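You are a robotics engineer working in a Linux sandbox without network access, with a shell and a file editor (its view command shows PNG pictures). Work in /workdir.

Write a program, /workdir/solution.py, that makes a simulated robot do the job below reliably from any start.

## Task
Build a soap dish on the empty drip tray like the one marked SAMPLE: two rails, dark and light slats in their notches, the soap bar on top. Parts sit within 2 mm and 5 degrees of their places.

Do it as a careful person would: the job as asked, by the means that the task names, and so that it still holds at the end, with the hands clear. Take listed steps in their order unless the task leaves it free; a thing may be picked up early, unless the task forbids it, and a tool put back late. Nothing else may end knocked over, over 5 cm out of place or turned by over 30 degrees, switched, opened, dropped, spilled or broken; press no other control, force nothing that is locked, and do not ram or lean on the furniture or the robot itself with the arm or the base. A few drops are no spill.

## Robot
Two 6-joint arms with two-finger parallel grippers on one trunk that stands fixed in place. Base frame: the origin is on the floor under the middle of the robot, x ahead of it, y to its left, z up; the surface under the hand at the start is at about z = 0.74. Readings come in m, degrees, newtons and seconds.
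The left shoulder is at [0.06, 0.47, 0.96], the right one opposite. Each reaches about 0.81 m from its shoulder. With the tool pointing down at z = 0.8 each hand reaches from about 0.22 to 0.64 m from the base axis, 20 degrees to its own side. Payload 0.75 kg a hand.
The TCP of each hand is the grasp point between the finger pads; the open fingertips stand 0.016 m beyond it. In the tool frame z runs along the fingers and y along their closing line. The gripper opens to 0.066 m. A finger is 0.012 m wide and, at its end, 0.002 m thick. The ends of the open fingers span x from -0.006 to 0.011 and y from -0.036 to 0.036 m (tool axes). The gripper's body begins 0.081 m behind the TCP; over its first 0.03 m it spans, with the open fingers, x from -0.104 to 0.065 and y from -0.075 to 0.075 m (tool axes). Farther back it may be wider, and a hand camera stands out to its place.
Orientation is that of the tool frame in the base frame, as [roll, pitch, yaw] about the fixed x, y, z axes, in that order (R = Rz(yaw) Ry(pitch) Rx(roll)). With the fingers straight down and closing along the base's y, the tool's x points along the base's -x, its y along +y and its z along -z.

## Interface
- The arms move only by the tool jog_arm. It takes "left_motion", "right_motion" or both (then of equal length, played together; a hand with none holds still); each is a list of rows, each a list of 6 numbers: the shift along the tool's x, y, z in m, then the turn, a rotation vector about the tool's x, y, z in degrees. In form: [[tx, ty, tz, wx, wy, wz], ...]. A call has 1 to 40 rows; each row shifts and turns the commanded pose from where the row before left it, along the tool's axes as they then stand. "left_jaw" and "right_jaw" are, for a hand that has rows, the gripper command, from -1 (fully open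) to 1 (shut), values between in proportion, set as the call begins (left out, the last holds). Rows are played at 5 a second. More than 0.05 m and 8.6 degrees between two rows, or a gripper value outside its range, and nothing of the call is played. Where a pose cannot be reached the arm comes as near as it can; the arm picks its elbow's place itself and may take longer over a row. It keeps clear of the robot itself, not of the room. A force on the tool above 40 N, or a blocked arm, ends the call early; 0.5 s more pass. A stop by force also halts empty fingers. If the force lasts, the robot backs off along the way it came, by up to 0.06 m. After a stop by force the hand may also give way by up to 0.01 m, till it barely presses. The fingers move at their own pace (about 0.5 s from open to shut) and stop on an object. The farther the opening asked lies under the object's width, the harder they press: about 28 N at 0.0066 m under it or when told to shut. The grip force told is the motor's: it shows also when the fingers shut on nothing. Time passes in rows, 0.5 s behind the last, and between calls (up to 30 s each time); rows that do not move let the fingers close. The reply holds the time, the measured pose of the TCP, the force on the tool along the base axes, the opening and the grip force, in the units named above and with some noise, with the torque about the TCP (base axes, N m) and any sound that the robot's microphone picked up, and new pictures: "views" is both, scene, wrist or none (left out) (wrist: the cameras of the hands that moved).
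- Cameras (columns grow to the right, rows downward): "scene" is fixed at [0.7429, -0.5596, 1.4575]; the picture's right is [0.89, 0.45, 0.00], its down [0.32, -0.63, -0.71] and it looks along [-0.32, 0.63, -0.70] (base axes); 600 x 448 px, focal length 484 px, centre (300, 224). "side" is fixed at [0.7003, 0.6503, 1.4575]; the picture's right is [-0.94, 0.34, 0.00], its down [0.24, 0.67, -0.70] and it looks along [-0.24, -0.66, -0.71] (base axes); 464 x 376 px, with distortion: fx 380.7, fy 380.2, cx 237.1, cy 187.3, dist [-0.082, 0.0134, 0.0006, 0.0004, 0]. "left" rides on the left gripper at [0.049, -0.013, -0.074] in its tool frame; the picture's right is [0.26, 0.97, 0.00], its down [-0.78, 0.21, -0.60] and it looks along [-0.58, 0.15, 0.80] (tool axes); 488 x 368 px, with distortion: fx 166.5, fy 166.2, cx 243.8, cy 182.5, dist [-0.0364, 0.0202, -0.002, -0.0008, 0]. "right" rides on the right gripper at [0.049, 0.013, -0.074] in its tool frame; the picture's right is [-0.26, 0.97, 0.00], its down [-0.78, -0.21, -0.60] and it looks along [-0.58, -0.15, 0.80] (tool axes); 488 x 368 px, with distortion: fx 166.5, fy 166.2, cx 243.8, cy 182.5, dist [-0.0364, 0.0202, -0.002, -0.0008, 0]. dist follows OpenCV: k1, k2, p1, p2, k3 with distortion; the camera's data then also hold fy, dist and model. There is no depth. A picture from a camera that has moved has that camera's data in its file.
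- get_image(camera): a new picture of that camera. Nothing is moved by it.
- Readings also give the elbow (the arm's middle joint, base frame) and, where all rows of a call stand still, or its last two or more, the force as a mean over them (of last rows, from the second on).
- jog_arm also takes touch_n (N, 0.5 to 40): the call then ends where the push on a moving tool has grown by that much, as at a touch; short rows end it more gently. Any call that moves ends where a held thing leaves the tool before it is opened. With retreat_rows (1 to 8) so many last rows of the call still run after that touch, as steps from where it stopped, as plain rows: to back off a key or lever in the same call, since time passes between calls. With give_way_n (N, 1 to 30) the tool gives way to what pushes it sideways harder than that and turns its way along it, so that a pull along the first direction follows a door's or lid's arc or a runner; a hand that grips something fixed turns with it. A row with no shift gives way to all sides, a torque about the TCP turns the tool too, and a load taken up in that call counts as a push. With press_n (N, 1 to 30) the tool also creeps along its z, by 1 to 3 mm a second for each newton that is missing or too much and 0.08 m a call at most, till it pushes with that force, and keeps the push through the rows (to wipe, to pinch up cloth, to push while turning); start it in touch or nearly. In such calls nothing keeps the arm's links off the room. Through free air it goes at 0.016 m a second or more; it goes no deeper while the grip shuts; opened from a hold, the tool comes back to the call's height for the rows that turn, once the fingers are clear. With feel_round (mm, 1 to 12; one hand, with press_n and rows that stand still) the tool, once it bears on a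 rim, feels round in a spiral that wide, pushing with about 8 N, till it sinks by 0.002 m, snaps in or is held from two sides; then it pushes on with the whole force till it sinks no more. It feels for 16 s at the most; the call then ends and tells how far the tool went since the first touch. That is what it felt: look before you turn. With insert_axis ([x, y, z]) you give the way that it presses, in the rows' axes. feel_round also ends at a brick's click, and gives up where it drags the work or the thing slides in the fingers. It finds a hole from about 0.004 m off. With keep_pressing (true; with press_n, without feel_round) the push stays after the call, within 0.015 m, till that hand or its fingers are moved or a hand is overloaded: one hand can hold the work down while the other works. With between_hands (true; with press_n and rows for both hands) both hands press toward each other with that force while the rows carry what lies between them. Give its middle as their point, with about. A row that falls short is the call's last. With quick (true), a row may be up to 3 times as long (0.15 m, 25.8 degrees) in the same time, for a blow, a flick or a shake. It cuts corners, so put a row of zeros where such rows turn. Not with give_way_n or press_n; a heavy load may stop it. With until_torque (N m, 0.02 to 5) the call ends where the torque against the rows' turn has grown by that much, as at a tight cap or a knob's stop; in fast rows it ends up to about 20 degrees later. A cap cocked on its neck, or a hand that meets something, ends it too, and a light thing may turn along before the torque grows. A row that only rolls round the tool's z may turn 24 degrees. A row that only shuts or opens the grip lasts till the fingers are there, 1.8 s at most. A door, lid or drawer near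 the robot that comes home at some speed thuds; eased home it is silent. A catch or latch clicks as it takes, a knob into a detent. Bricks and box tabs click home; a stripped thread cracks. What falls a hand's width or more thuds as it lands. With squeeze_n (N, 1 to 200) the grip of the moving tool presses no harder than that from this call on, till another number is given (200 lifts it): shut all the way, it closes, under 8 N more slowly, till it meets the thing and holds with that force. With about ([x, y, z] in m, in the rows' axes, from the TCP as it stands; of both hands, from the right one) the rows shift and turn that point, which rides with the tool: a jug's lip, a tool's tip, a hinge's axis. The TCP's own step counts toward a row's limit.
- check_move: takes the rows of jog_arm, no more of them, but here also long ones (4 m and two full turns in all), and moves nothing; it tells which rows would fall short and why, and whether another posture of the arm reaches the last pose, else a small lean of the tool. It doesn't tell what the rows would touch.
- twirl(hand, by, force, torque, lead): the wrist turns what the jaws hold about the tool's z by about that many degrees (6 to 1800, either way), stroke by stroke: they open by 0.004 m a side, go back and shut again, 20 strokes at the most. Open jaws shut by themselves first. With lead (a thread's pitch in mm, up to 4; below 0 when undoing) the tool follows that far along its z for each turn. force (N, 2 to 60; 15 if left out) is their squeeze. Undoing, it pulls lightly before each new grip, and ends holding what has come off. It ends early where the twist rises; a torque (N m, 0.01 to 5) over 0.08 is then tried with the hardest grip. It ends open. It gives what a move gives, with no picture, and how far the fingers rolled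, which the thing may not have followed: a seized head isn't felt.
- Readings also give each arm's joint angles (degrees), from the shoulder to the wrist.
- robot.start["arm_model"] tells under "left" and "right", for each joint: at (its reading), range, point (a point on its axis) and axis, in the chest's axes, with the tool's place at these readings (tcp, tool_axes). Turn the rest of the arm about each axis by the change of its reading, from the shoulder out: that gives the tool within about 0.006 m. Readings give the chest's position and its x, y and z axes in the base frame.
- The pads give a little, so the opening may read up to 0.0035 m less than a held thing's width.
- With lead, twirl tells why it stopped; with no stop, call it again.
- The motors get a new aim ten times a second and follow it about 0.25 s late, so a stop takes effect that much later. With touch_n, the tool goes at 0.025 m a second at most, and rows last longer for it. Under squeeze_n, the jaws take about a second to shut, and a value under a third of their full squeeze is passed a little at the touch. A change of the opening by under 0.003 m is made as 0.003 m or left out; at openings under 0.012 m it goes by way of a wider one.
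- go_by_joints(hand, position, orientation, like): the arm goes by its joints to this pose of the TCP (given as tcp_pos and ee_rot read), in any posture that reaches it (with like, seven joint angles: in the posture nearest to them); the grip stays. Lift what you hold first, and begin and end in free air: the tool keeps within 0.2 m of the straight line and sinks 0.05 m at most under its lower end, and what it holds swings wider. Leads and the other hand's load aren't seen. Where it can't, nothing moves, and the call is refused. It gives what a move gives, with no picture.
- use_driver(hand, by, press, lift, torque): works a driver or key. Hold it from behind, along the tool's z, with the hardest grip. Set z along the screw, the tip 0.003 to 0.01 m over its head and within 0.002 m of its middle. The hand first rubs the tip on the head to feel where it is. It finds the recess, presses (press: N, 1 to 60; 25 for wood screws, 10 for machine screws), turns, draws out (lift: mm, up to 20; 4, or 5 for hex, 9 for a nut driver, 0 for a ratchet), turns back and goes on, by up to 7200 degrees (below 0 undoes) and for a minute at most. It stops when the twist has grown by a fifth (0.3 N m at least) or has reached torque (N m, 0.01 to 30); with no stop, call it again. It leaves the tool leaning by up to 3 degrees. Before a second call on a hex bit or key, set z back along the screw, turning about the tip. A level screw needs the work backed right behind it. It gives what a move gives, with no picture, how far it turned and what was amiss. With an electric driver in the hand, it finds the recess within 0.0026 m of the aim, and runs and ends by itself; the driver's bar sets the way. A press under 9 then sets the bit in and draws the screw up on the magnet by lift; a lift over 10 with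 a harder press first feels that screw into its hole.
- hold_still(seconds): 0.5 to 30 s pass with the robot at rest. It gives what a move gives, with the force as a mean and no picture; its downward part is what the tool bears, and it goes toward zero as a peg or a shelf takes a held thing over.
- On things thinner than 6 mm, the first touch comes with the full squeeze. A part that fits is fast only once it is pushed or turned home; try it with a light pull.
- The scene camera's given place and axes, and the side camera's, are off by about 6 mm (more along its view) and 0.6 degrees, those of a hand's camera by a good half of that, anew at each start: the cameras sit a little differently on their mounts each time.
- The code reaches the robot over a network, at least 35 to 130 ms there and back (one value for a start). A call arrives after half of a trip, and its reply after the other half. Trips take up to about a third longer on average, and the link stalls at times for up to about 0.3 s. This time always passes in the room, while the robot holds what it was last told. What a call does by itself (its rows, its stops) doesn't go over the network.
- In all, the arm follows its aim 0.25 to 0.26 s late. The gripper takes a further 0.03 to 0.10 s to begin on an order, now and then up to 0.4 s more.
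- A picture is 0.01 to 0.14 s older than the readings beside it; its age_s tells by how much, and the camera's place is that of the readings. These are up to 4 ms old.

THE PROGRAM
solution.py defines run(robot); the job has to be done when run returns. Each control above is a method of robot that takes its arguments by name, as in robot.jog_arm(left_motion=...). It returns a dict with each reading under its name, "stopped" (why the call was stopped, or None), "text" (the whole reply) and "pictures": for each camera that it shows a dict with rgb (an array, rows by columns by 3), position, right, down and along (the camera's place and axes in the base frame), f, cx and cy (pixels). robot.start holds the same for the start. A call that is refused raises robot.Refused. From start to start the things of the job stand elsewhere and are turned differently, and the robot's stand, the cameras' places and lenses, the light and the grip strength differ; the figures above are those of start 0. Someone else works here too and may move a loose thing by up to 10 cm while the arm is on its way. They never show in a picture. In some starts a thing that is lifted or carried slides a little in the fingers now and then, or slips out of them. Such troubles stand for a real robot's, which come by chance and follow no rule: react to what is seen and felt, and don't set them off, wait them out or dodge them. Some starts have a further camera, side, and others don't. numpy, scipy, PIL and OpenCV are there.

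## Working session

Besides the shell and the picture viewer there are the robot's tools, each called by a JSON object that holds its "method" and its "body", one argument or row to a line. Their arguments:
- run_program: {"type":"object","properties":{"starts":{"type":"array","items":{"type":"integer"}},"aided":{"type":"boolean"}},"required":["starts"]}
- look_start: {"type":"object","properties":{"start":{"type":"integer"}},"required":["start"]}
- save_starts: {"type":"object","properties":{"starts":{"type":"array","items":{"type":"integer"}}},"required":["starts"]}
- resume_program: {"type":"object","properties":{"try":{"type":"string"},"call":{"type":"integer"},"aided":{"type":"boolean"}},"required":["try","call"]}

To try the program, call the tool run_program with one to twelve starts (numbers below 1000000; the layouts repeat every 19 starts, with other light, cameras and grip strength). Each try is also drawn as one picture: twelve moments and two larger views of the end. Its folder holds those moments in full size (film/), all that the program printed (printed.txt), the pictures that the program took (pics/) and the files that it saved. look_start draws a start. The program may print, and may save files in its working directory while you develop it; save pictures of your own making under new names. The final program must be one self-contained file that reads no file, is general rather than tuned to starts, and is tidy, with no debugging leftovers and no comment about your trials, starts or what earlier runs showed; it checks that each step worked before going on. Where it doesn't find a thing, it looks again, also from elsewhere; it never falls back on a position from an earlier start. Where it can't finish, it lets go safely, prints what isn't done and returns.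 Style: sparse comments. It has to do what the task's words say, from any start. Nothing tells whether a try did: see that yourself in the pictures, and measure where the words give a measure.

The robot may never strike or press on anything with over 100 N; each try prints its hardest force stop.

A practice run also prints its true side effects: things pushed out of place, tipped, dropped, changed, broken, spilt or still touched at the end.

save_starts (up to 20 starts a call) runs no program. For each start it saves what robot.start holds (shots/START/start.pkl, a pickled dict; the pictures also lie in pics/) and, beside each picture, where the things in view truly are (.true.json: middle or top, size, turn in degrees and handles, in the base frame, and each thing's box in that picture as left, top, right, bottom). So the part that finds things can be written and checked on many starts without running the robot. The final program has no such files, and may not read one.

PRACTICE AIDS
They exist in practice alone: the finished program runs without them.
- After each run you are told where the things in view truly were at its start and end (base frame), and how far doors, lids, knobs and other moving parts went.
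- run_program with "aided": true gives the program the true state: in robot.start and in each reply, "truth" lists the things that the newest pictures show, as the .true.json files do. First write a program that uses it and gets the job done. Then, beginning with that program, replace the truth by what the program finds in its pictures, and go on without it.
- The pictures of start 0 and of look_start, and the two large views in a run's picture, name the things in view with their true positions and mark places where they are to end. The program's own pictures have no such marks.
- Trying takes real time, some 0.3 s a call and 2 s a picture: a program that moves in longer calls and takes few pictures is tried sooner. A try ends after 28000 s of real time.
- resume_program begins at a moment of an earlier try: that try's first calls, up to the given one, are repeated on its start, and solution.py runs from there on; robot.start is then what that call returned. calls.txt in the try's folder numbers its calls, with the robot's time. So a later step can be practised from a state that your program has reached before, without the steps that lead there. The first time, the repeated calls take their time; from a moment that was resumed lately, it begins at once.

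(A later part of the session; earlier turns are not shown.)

View /workdir/dev/m0.png

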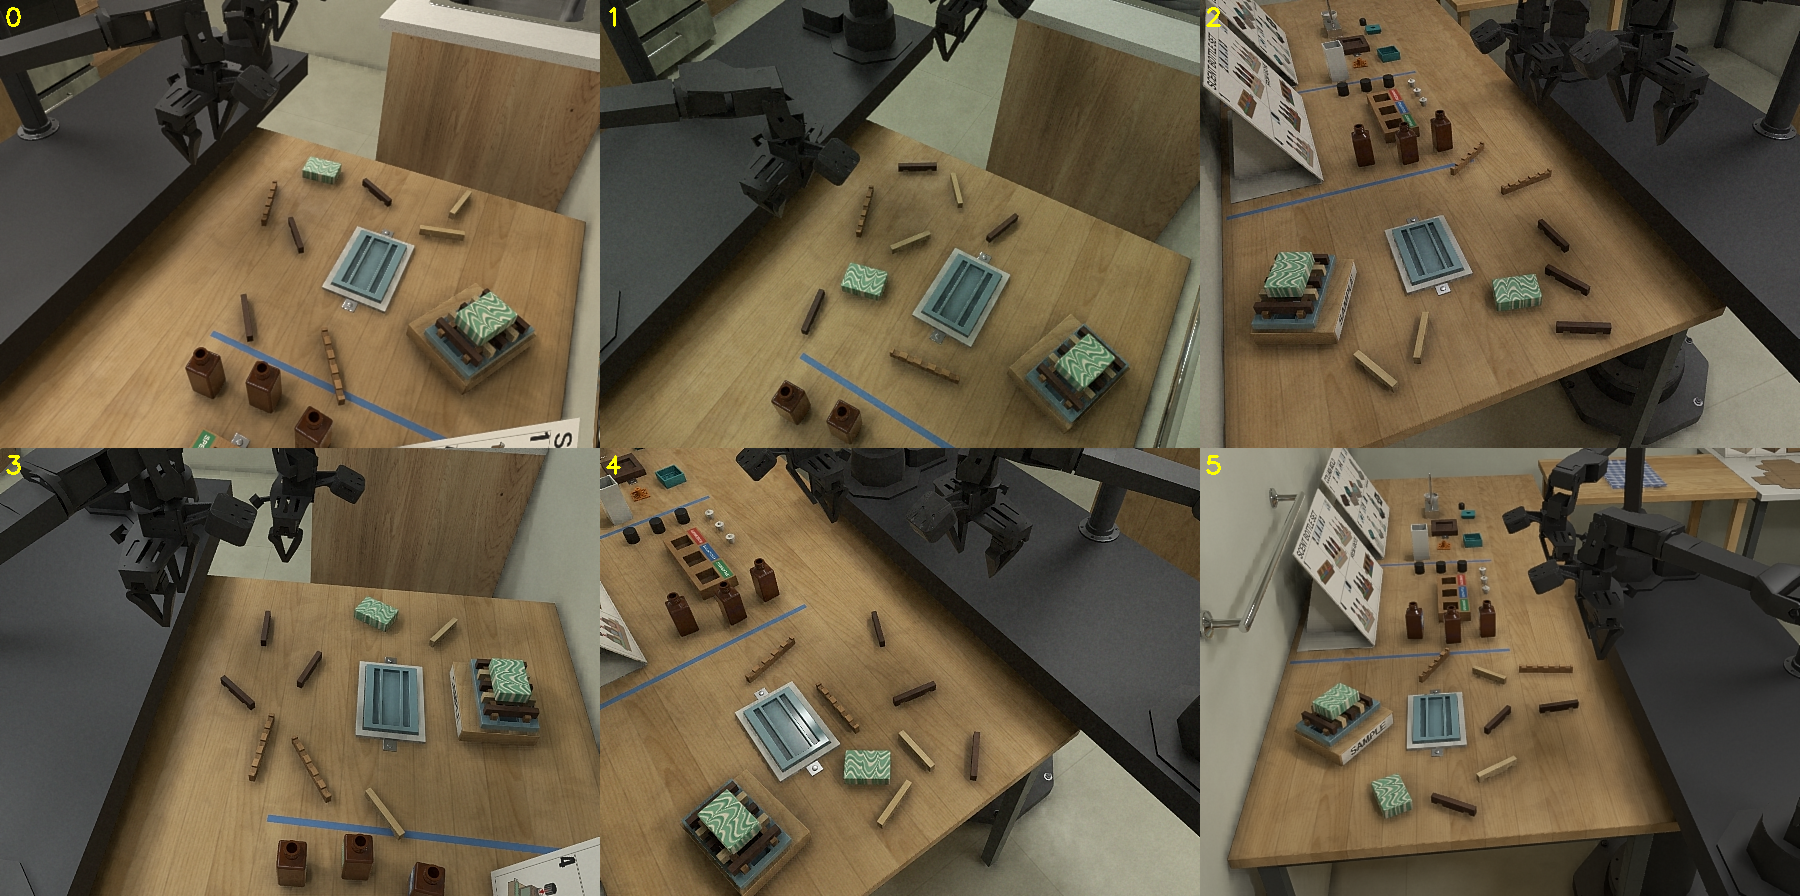

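View /workdir/dev/z.png

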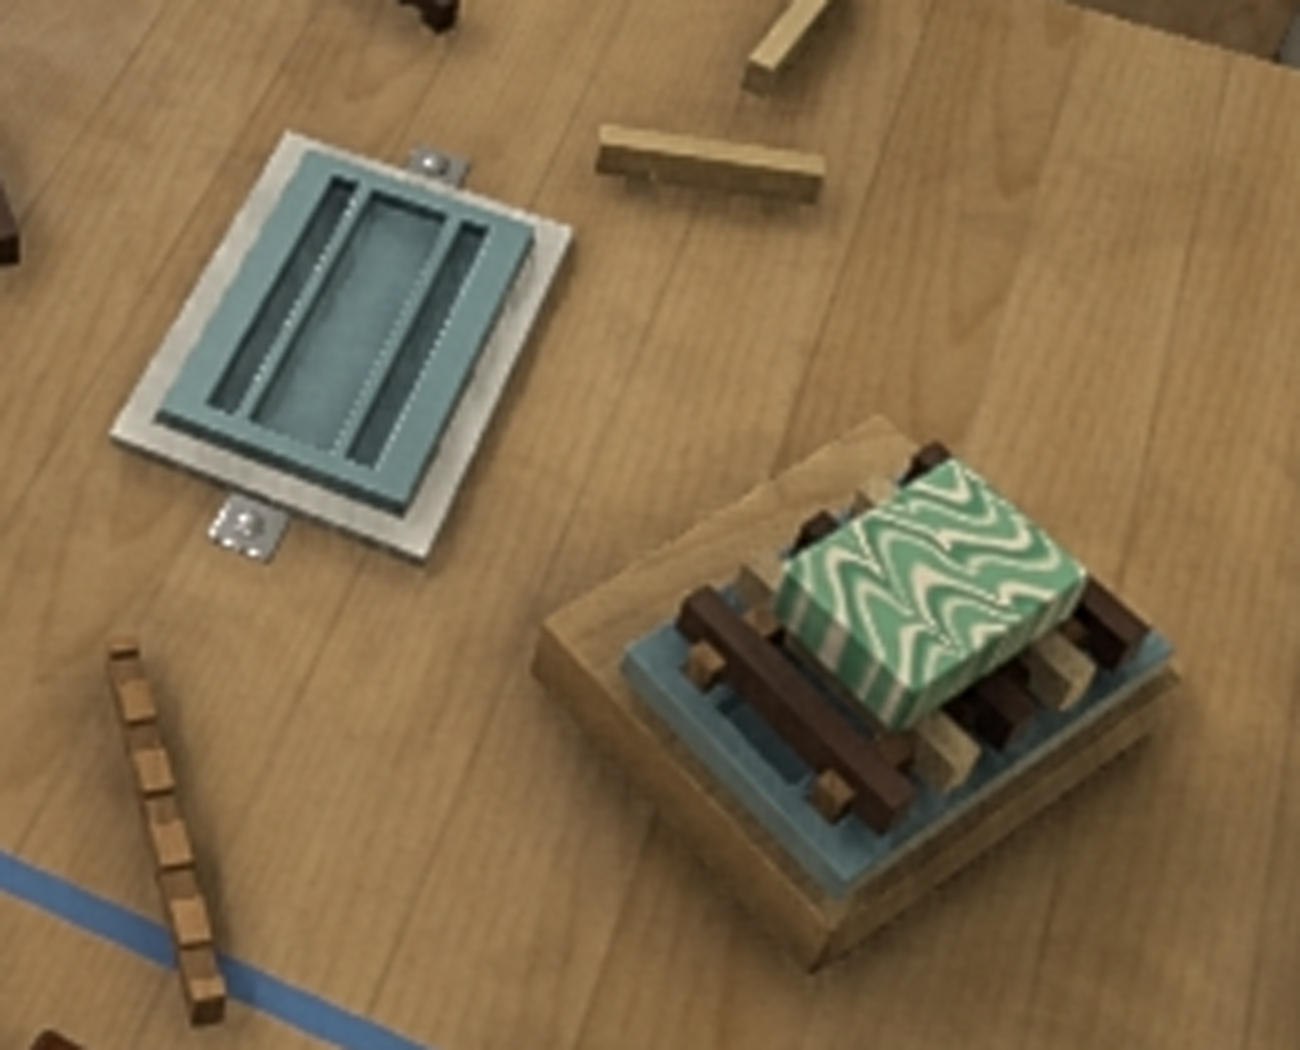

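View /workdir/dev/m6.png

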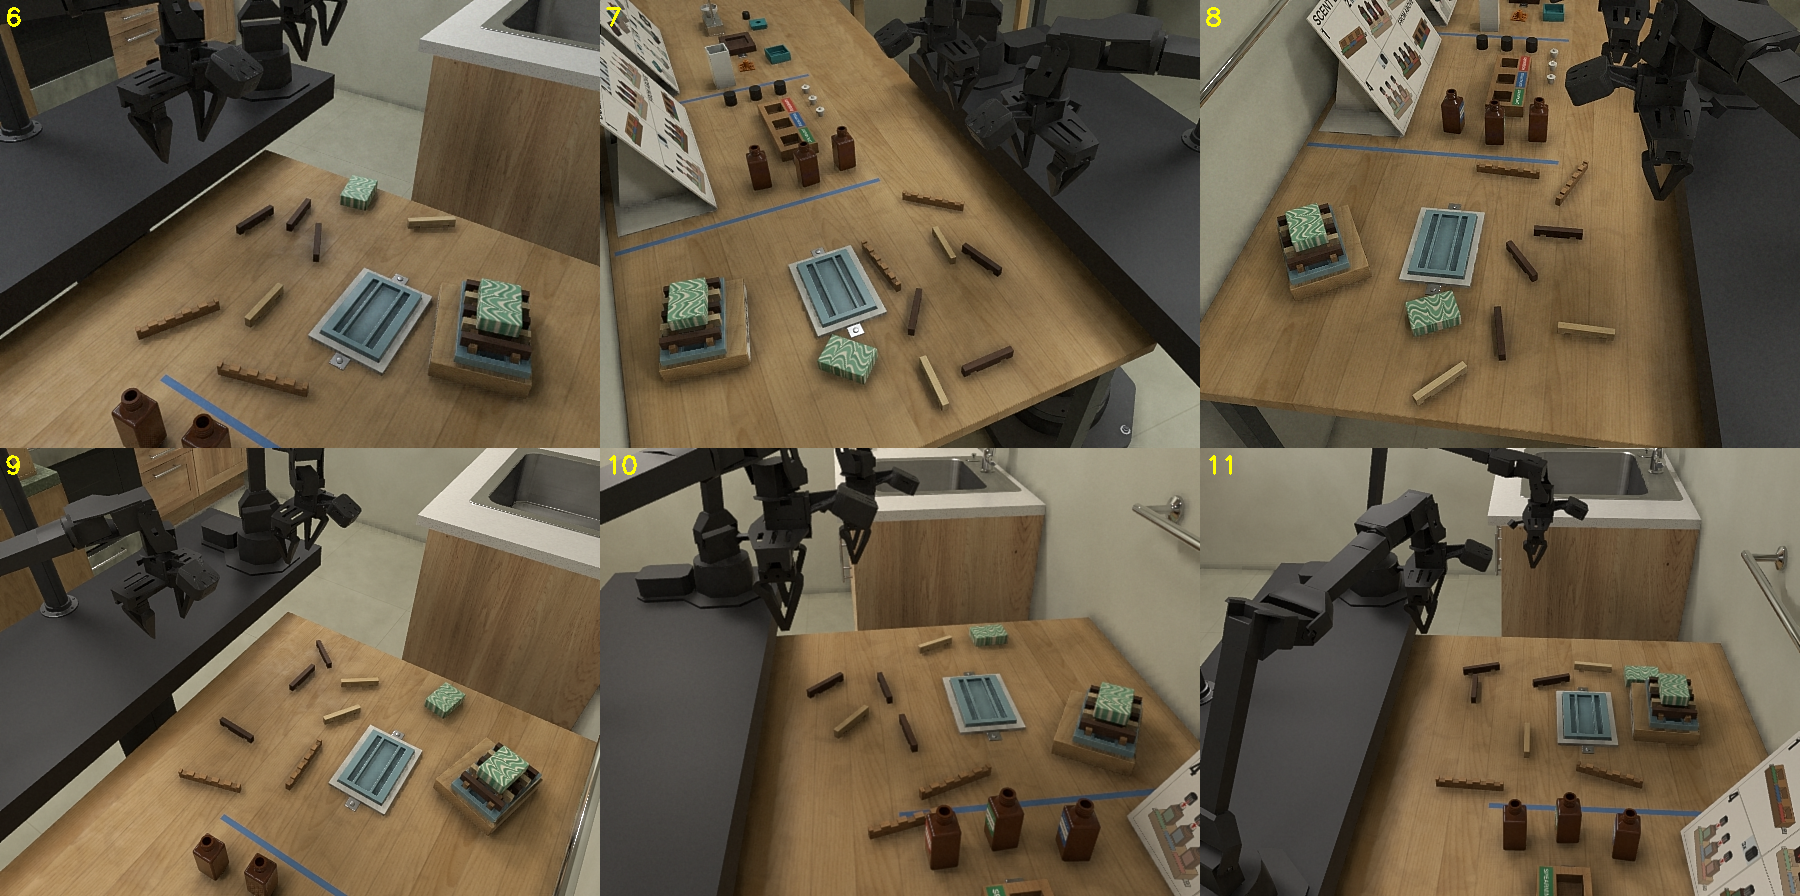

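View /workdir/dev/m12.png

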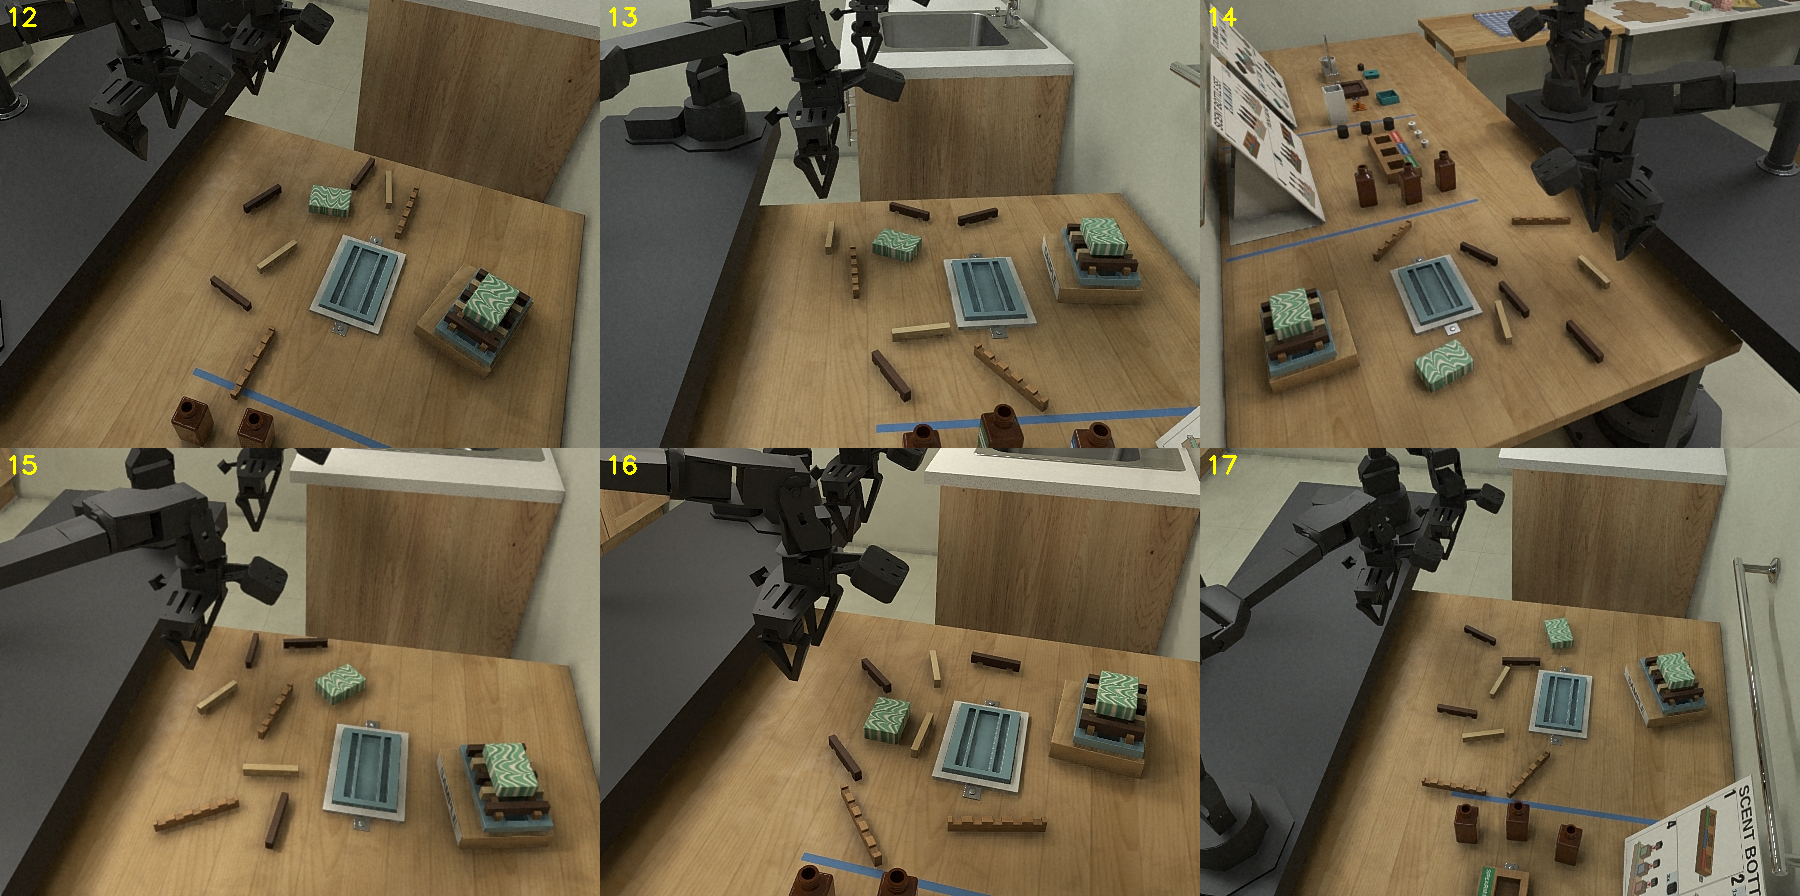

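```bash
cd /workdir; cat > dev/z.py <<'E'
import pickle, json, numpy as np, cv2
cs={0:(475,330),1:(485,365),2:(100,295),3:(500,250),4:(135,385),5:(140,270),6:(490,325),7:(95,320),8:(115,240),9:(495,330),10:(510,270),11:(470,255),12:(480,315),13:(495,255),14:(95,330),15:(500,340),16:(510,270),17:(470,235)}
ims=[]
for s,(u,v) in cs.items():
    d=pickle.load(open(f'shots/{s}/start.pkl','rb'))
    im=d['pictures']['scene']['rgb'][...,::-1]
    c=cv2.getRectSubPix(np.ascontiguousarray(im),(110,110),(u,v))
    c=cv2.resize(c,None,fx=2.6,fy=2.6,interpolation=cv2.INTER_CUBIC)
    c=(255*(c/255.)**0.7).astype(np.uint8)
    ims.append(c)
cv2.imwrite('dev/z.png',np.vstack([np.hstack(ims[k:k+6]) for k in (0,6,12)]))
ims=[]
for s,(u,v) in {13:(225,120),16:(215,130),6:(190,90)}.items():
    d=pickle.load(open(f'shots/{s}/start.pkl','rb'))
    im=d['pictures']['scene']['rgb'][...,::-1]
    c=cv2.getRectSubPix(np.ascontiguousarray(im),(190,210),(u,v))
    c=cv2.resize(c,None,fx=2.8,fy=2.8,interpolation=cv2.INTER_CUBIC)
    c=(255*np.clip(c/140.,0,1)**0.7).astype(np.uint8)
    ims.append(c)
cv2.imwrite('dev/z2.png',np.hstack(ims))
E
python3 dev/z.py
```

```text
(no output)
```

View /workdir/dev/z.png

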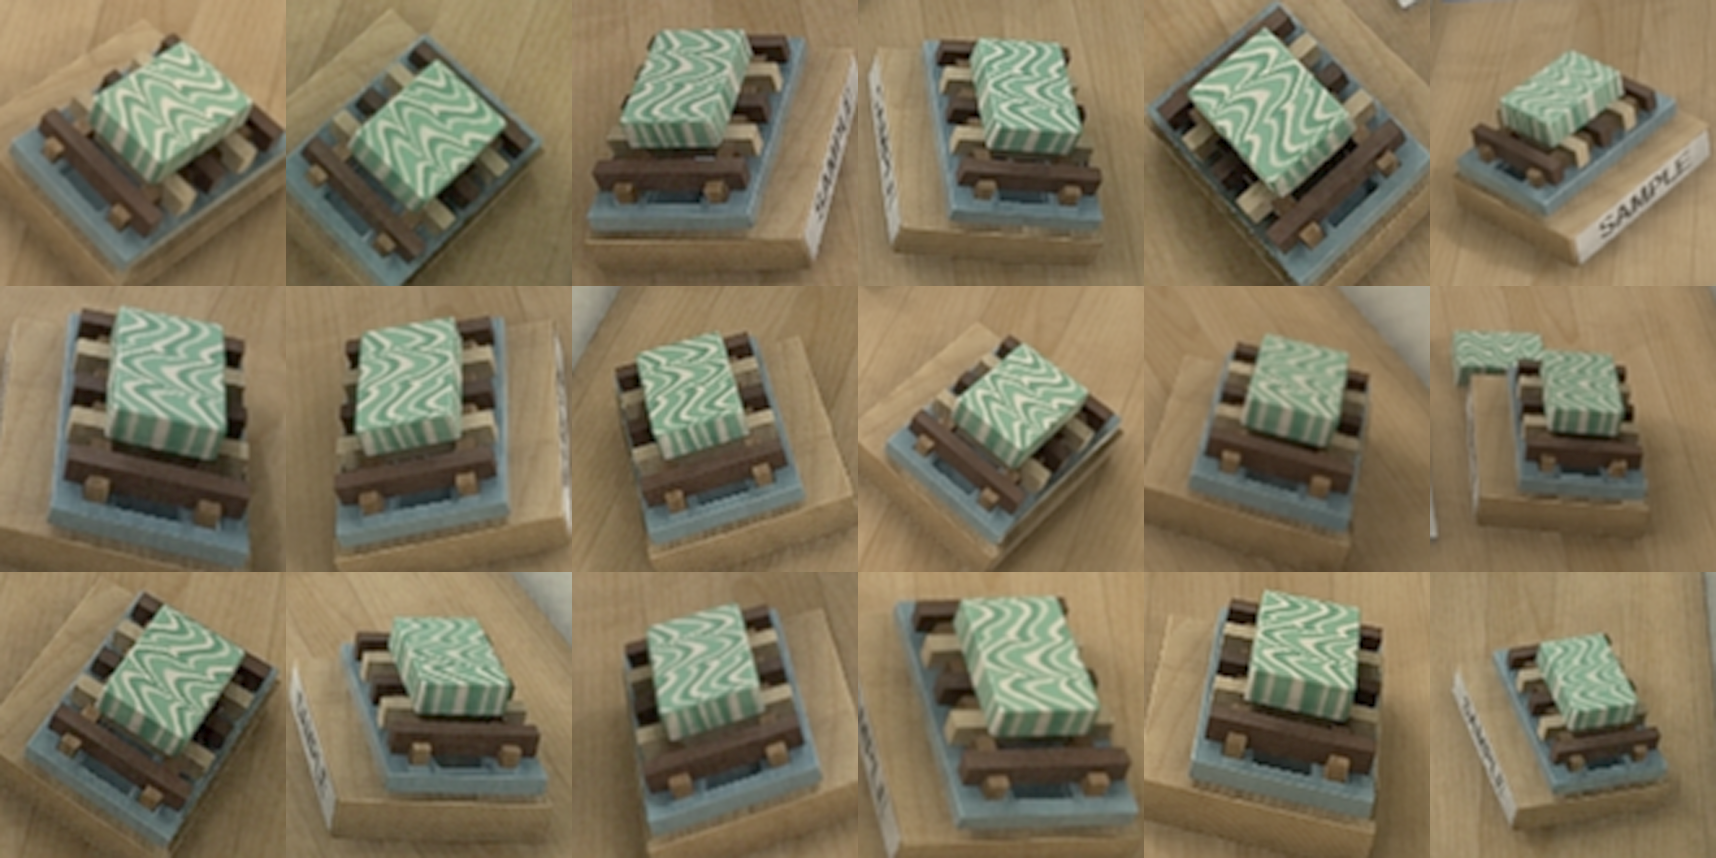

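View /workdir/dev/z2.png

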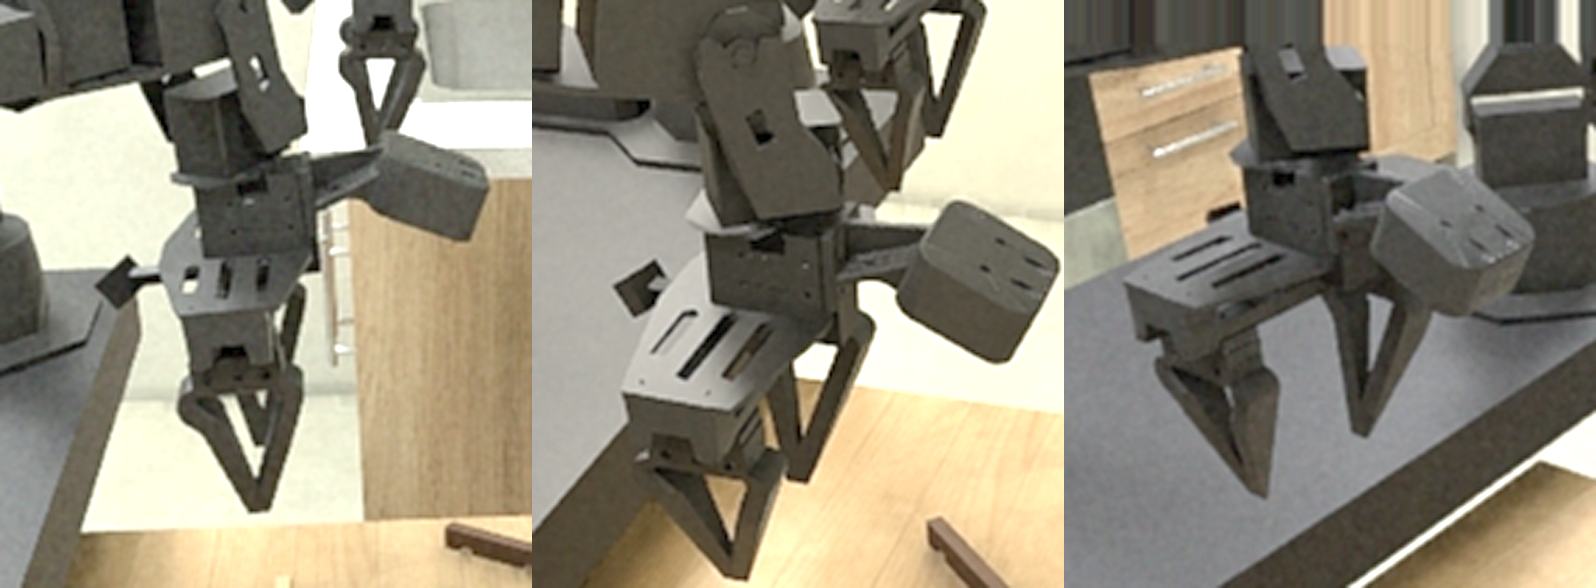

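```bash
cd /workdir; cat > dev/k0.py <<'E'
import pickle, numpy as np
from scipy.spatial.transform import Rotation as Ro
np.set_printoptions(precision=4,suppress=True,linewidth=160)
def fk(m,q):
    T=np.eye(4)
    for i in range(7):
        a=np.array(m['axis'][i]); 
        if not a.any(): continue
        a=a/np.linalg.norm(a)
        R=Ro.from_rotvec(a*np.radians(q[i]-m['at'][i])).as_matrix(); p=np.array(m['point'][i])
        A=np.eye(4);A[:3,:3]=R;A[:3,3]=p-R@p
        T=T@A
        yield T
for s in (0,5,11):
  d=pickle.load(open(f'shots/{s}/start.pkl','rb'))
  for h in ('left','right'):
    m=d['arm_model'][h]
    Ts=list(fk(m,[0]*7))
    idx=[0,1,3,4,5,6]
    print(s,h)
    for T,i in zip(Ts,idx):
        print('  ',i,T[:3,:3]@m['point'][i]+T[:3,3],T[:3,:3]@m['axis'][i])
    print('  tcp',T[:3,:3]@m['tcp']+T[:3,3],(T[:3,:3]@np.array(m['tool_axes']).T).T.ravel())
E
python3 dev/k0.py
```

```text
0 left
   0 [ 0.06    0.47   -0.0481] [ 0.  0. -1.]
   1 [0.06 0.47 0.  ] [-0.0001  1.      0.    ]
   3 [0.1196 0.47   0.3   ] [-0.0001  1.     -0.    ]
   4 [0.1195 0.47   0.4999] [ 0.0001  0.     -1.    ]
   5 [0.1195 0.47   0.6   ] [-0.0001  1.      0.    ]
   6 [0.1195 0.47   0.7048] [ 0.0001  0.0001 -1.    ]
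  tcp [0.1194 0.47   0.7997] [ 1.     -0.0006  0.0009  0.0006  1.      0.0001 -0.0009 -0.0001  1.    ]
0 right
   0 [ 0.06  -0.47  -0.048] [0. 0. 1.]
   1 [ 0.06 -0.47  0.  ] [-0.  1. -0.]
   3 [ 0.1195 -0.47    0.3   ] [-0.  1. -0.]
   4 [ 0.1196 -0.47    0.5   ] [0. 0. 1.]
   5 [ 0.1195 -0.47    0.6   ] [-0.0001  1.      0.0001]
   6 [ 0.1195 -0.4701  0.7048] [ 0.     -0.0001  1.    ]
  tcp [ 0.1195 -0.4701  0.7998] [ 1.      0.0008  0.0008 -0.0008  1.      0.0001 -0.0008 -0.0001  1.    ]
5 left
   0 [ 0.06   0.47  -0.048] [ 0.  0. -1.]
   1 [0.06 0.47 0.  ] [0. 1. 0.]
   3 [0.1196 0.47   0.3   ] [0. 1. 0.]
   4 [0.1195 0.47   0.5   ] [-0.0001  0.     -1.    ]
   5 [0.1195 0.4699 0.6   ] [0.0001 1.     0.0001]
   6 [0.1196 0.47   0.7048] [-0.      0.0001 -1.    ]
  tcp [0.1195 0.4699 0.7998] [ 1.     -0.0009  0.0008  0.0009  1.      0.0001 -0.0008 -0.0001  1.    ]
5 right
   0 [ 0.06   -0.47   -0.0481] [0. 0. 1.]
   1 [ 0.06 -0.47  0.  ] [-0.  1.  0.]
   3 [ 0.1195 -0.47    0.3   ] [-0.  1. -0.]
   4 [ 0.1195 -0.47    0.5   ] [-0.      0.0001  1.    ]
   5 [ 0.1195 -0.47    0.6   ] [-0.  1. -0.]
   6 [ 0.1196 -0.47    0.7047] [ 0. -0.  1.]
  tcp [ 0.1195 -0.47    0.7997] [ 1.      0.0007  0.0008 -0.0008  1.      0.     -0.0008 -0.      1.    ]
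11 left
   0 [ 0.06    0.47   -0.0481] [ 0.  0. -1.]
   1 [ 0.06  0.47 -0.  ] [-0.0001  1.      0.    ]
   3 [0.1195 0.47   0.3   ] [-0.0001  1.     -0.    ]
   4 [0.1196 0.47   0.5   ] [-0.  0. -1.]
   5 [0.1195 0.47   0.6   ] [ 0.  1. -0.]
   6 [0.1195 0.47   0.7047] [-0.0001 -0.     -1.    ]
  tcp [0.1194 0.4701 0.7998] [ 1.     -0.0008  0.0007  0.0009  1.     -0.     -0.0007  0.      1.    ]
11 right
   0 [ 0.06  -0.47  -0.048] [0. 0. 1.]
   1 [ 0.06 -0.47  0.  ] [-0.  1.  0.]
   3 [ 0.1196 -0.47    0.3   ] [-0.  1.  0.]
   4 [ 0.1196 -0.47    0.5   ] [-0.      0.      0.9999]
   5 [ 0.1196 -0.47    0.6   ] [ 0.0001  1.     -0.0001]
   6 [ 0.1196 -0.47    0.7048] [-0.0001  0.0001  1.    ]
  tcp [ 0.1195 -0.47    0.7998] [ 1.      0.0009  0.0009 -0.0008  1.     -0.0001 -0.0009  0.0001  1.    ]
```

```bash
cd /workdir; cat > dev/lib0.py <<'E'
import numpy as np, pickle, time
from scipy.spatial.transform import Rotation as Ro
np.set_printoptions(precision=4,suppress=True,linewidth=170)
SH={'left':np.array([0.06,0.47,0.96]),'right':np.array([0.06,-0.47,0.96])}
SG={'left':-1.0,'right':1.0}
L1=np.hypot(0.0595,0.3); A1=np.arctan2(0.0595,0.3); L2=0.3; LT=0.1998
LO=np.radians([-175,-104,2,-175,-105,-175]); HI=np.radians([175,70,178,175,126,175])
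def Rz(a): c,s=np.cos(a),np.sin(a); return np.array([[c,-s,0],[s,c,0],[0,0,1.]])
def Ry(a): c,s=np.cos(a),np.sin(a); return np.array([[c,0,s],[0,1.,0],[-s,0,c]])
def Rx(a): c,s=np.cos(a),np.sin(a); return np.array([[1.,0,0],[0,c,-s],[0,s,c]])
def fk(h,q):
    s=SG[h]
    R=Rz(s*q[0])@Ry(q[1]); p=SH[h]+R@[0.0595,0,0.3]
    R=R@Ry(q[2]); p=p+R@[0,0,L2]
    R=R@Rz(s*q[3])@Ry(q[4])@Rz(s*q[5])
    return p+R[:,2]*LT,R
def ik(h,p,R):
    s=SG[h]; w=p-R[:,2]*LT-SH[h]
    r=np.hypot(w[0],w[1]); d=np.linalg.norm(w)
    c=(d*d-L1*L1-L2*L2)/(2*L1*L2)
    if abs(c)>1: return None
    b=np.arccos(c)
    u=np.arctan2(r,w[2])-np.arctan2(L2*np.sin(b),L1+L2*c)
    q0=np.arctan2(w[1],w[0]); q1=u-A1; q2=b+A1
    M=(Rz(q0)@Ry(q1+q2)).T@R
    q4=np.arccos(np.clip(M[2,2],-1,1)); q3=np.arctan2(M[1,2],M[0,2]); q5=np.arctan2(M[2,1],-M[2,0])
    return np.array([s*q0,q1,q2,s*q3,q4,s*q5])
def ok(q): return q is not None and (q>=LO).all() and (q<=HI).all()
DOWN=np.diag([-1.,1,-1])
def tool(yaw,tilt=0,roll=0):
    # yaw: heading of the tool's -x; tilt: fingers lean toward that heading; roll: lean toward its left
    return Rz(np.radians(yaw))@Rx(np.radians(roll))@Ry(-np.radians(tilt))@DOWN
def pose(r,h): return np.array(r[h+'_tcp_pos']),Ro.from_euler('xyz',r[h+'_ee_rot'],degrees=True).as_matrix()
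def joints(r,h): return np.radians(np.array(r[h+'_joint angles'])[[0,1,3,4,5,6]])
def rv(R): return np.degrees(Ro.from_matrix(R).as_rotvec())
class Arm:
    def __init__(s,robot,h):
        s.robot=robot; s.h=h; s.r=robot.start; s.p,s.R=pose(s.r,h)
    def rows(s,p,R,step=0.03,turn=8.0,hold=0,n=None):
        w=Ro.from_matrix(s.R.T@R).as_rotvec()
        n=n or max(1,int(np.ceil(max(np.linalg.norm(p-s.p)/step,np.degrees(np.linalg.norm(w))/turn))))
        out=[];Rc=s.R;dR=Ro.from_rotvec(w/n).as_matrix()
        for i in range(n):
            out.append([*map(float,Rc.T@(p-s.p)/n),*map(float,np.degrees(w/n))]); Rc=Rc@dR
        return out+[[0.]*6]*hold
    def go(s,p=None,R=None,jaw=None,step=0.03,turn=8.0,hold=0,n=None,**kw):
        p=s.p if p is None else np.array(p,float); R=s.R if R is None else R
        kw[s.h+'_motion']=s.rows(p,R,step,turn,hold,n)
        if jaw is not None: kw[s.h+'_jaw']=jaw
        s.r=s.robot.jog_arm(**kw); s.p,s.R=p,R
        return s.r
    def rep(s,tag=''):
        p,R=pose(s.r,s.h); q=ik(s.h,s.p,s.R)
        print(tag,'t',s.r['t'],'cmd',s.p,'err mm',(p-s.p)*1e3,'rot',rv(R@s.R.T).round(2),'dq',None if q is None else np.degrees(joints(s.r,s.h)-q).round(2),'F',s.r[s.h+'_ft_force'],'gap',s.r[s.h+'_finger_gap'],s.r['stopped'] or '')
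E
cat > dev/e1.py <<'E'
def run(robot):
    a=Arm(robot,'left')
    print(np.degrees(joints(a.r,'left')),np.degrees(ik('left',a.p,a.R)))
    for i in range(3): a.go(hold=2); a.rep('zero')
    print(a.r['text']); print(a.r.keys())
    a.go([0.40,0.20,0.90],tool(0),hold=3); a.rep('mv')
    a.go(hold=3); a.rep('zero')
    for i in range(8): a.go(a.p+[0.001,0,0],hold=2); a.rep('+x')
    for i in range(8): a.go(a.p-[0.001,0,0],hold=2); a.rep('-x')
    a.go([0.47,0.232,0.79],tool(0),hold=3,views='both'); a.rep('slat')
    a.go([0.47,0.1,0.85],tool(0,10),hold=3); a.rep('tray')
    a.go([0.52,0.05,0.80],tool(0,25,-15),hold=3,views='both'); a.rep('tray')
    print(a.r['text']); print(a.r['truth'])
    a.go([0.52,0.05,0.86],tool(0,25,-15),hold=3); a.rep('tray')
    a.go([0.35,0.2,0.86],tool(0),hold=3); a.rep('tray')
    a.go([0.31,0.09,0.79],tool(18),hold=3,views='both'); a.rep('rail')
    a.go([0.35,0.2,0.9],tool(0),hold=3); a.rep('up')
    for k in range(3):
        r=robot.go_by_joints(hand='left',position=[0.4,0.2,0.95],orientation=[180,0,90*k+180]); print(r['text'])
E
cat dev/lib0.py dev/e1.py > solution.py
```

```text
(no output)
```

{"method": "run_program", "body": {
  "starts": [0],
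  "aided": true
}}

```text
start 0: the program ran to its end; ended at 50 s after 31 calls; force stops 0; side effects: none; picture: runs/002_start0/film.png
truly, at the start (base frame, m): notched rail middle [0.331, 0.098, 0.75], turned -72.0 degrees; notched rail middle [0.608, -0.191, 0.75], turned -53.0 degrees; dark slat middle [0.439, -0.175, 0.749], turned -52.0 degrees; light slat middle [0.7, 0.274, 0.749], turned -101.0 degrees; dark slat middle [0.425, 0.038, 0.749], turned -49.0 degrees; light slat middle [0.687, 0.174, 0.749], turned 15.0 degrees; dark slat middle [0.526, 0.232, 0.749], turned -30.0 degrees; spearmint soap bar middle [0.388, 0.244, 0.752], turned 6.0 degrees; rosemary scent bottle middle [0.448, -0.305, 0.788], turned -87.0 degrees; spearmint scent bottle middle [0.538, -0.285, 0.788], turned -86.0 degrees; drip tray middle [0.588, 0.03, 0.748], turned -90.0 degrees; eucalyptus scent bottle middle [0.633, -0.315, 0.788], turned -96.0 degrees
truly, at the end (base frame, m): notched rail middle [0.331, 0.098, 0.75], turned -72.0 degrees; notched rail middle [0.608, -0.191, 0.75], turned -53.0 degrees; dark slat middle [0.439, -0.175, 0.749], turned -52.0 degrees; light slat middle [0.7, 0.274, 0.749], turned -101.0 degrees; dark slat middle [0.425, 0.038, 0.749], turned -49.0 degrees; light slat middle [0.687, 0.174, 0.749], turned 15.0 degrees; dark slat middle [0.526, 0.232, 0.749], turned -30.0 degrees; spearmint soap bar middle [0.388, 0.244, 0.752], turned 6.0 degrees; drip tray middle [0.588, 0.03, 0.748], turned -90.0 degrees; rosemary scent bottle middle [0.448, -0.305, 0.788], turned -87.0 degrees; spearmint scent bottle middle [0.538, -0.285, 0.788], turned -86.0 degrees; eucalyptus scent bottle middle [0.633, -0.315,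 0.788], turned -96.0 degrees
md [0.35 0.2  0.86] err mm [-1.5 -2.  -7.2] rot [ 0.7  0.5 -0.1] dq [ 0.45  1.24 -0.3  -0.1  -0.04  0.35] F [5.9, -7.0, -4.0] gap 0.0661 
rail t 40.2 cmd [0.31 0.09 0.79] err mm [2.  2.9 2.9] rot [ 0.32 -0.   -0.3 ] dq [-0.36 -0.41  0.07 -0.1   0.54 -0.66] F [-4.1, 8.2, 2.9] gap 0.0661 
up t 42.6 cmd [0.35 0.2  0.9 ] err mm [-1.  -1.9 -6.3] rot [0.8  0.8  0.09] dq [ 0.25  1.27 -0.6   0.    0.43  0.25] F [4.5, -4.4, -3.6] gap 0.0661 
t: 43.7
left_tcp_pos: [0.3963, 0.2015, 0.9441]
left_ee_rot: [179.7, -0.5, -180.0]
left_ft_force: [-8.8, 6.2, -1.8]
left_ft_torque: [-0.14, -0.16, 0.05]
left_finger_gap: 0.0661
left_grip_force: 0.0
left_joint angles: [38.6, 17.1, 0.0, 89.5, 0.1, 74.1, 38.6]
left_elbow: [0.1731, 0.38, 1.2289]
right_tcp_pos: [0.3437, -0.0863, 1.0288]
right_ee_rot: [-179.2, -0.4, -179.9]
right_ft_force: [-1.0, -0.6, 0.0]
right_ft_torque: [0.02, 0.01, 0.0]
right_finger_gap: 0.0661
right_grip_force: 0.0
right_joint angles: [53.6, 25.1, 0.0, 60.7, -0.1, 95.2, 53.4]
right_elbow: [0.168, -0.3239, 1.206]
chest position: [-0.0002, -0.0, 0.96]
chest axes: [[1.0, 0.0, 0.0], [0.0, 1.0, 0.0], [0.0, 0.0, 1.0]]
t: 45.7
left_tcp_pos: [0.3981, 0.2008, 0.9452]
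left_ee_rot: [179.5, 0.5, -90.4]
left_ft_force: [-0.2, 0.1, 2.5]
left_ft_torque: [0.13, 0.18, -0.02]
left_finger_gap: 0.0661
left_grip_force: 0.1
left_joint angles: [38.6, 17.4, 0.0, 88.8, -0.1, 74.5, 128.1]
left_elbow: [0.1741, 0.379, 1.229]
right_tcp_pos: [0.3437, -0.0863, 1.0288]
right_ee_rot: [-179.2, -0.4, -179.9]
right_ft_force: [-0.3, -0.5, -1.0]
right_ft_torque: [0.03, 0.0, -0.02]
right_finger_gap: 0.0661
right_grip_force: 0.0
right_joint angles: [53.6, 25.1, 0.0, 60.7, -0.1, 95.2, 53.4]
right_elbow: [0.168, -0.3239, 1.206]
chest position: [-0.0002, -0.0, 0.96]
chest axes: [[1.0, 0.0, 0.0], [0.0, 1.0, 0.0], [0.0, 0.0, 1.0]]
t: 50.0
left_tcp_pos: [0.3987, 0.2018, 0.9449]
left_ee_rot: [-179.4, 0.6, 0.3]
left_ft_force: [-6.7, 4.4, -2.3]
left_ft_torque: [-0.07, -0.21, 0.01]
left_finger_gap: 0.0661
left_grip_force: 0.1
left_joint angles: [38.4, 17.5, 0.0, 88.7, -0.1, 74.6, -141.3]
left_elbow: [0.175, 0.3789, 1.228]
right_tcp_pos: [0.3437, -0.0863, 1.0287]
right_ee_rot: [-179.2, -0.5, -179.9]
right_ft_force: [-0.4, -1.6, 0.5]
right_ft_torque: [0.0, -0.03, -0.02]
right_finger_gap: 0.0661
right_grip_force: 0.0
right_joint angles: [53.6, 25.1, 0.0, 60.7, -0.1, 95.2, 53.4]
right_elbow: [0.168, -0.3239, 1.206]
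chest position: [-0.0002, -0.0, 0.96]
chest axes: [[1.0, 0.0, 0.0], [0.0, 1.0, 0.0], [0.0, 0.0, 1.0]]
```

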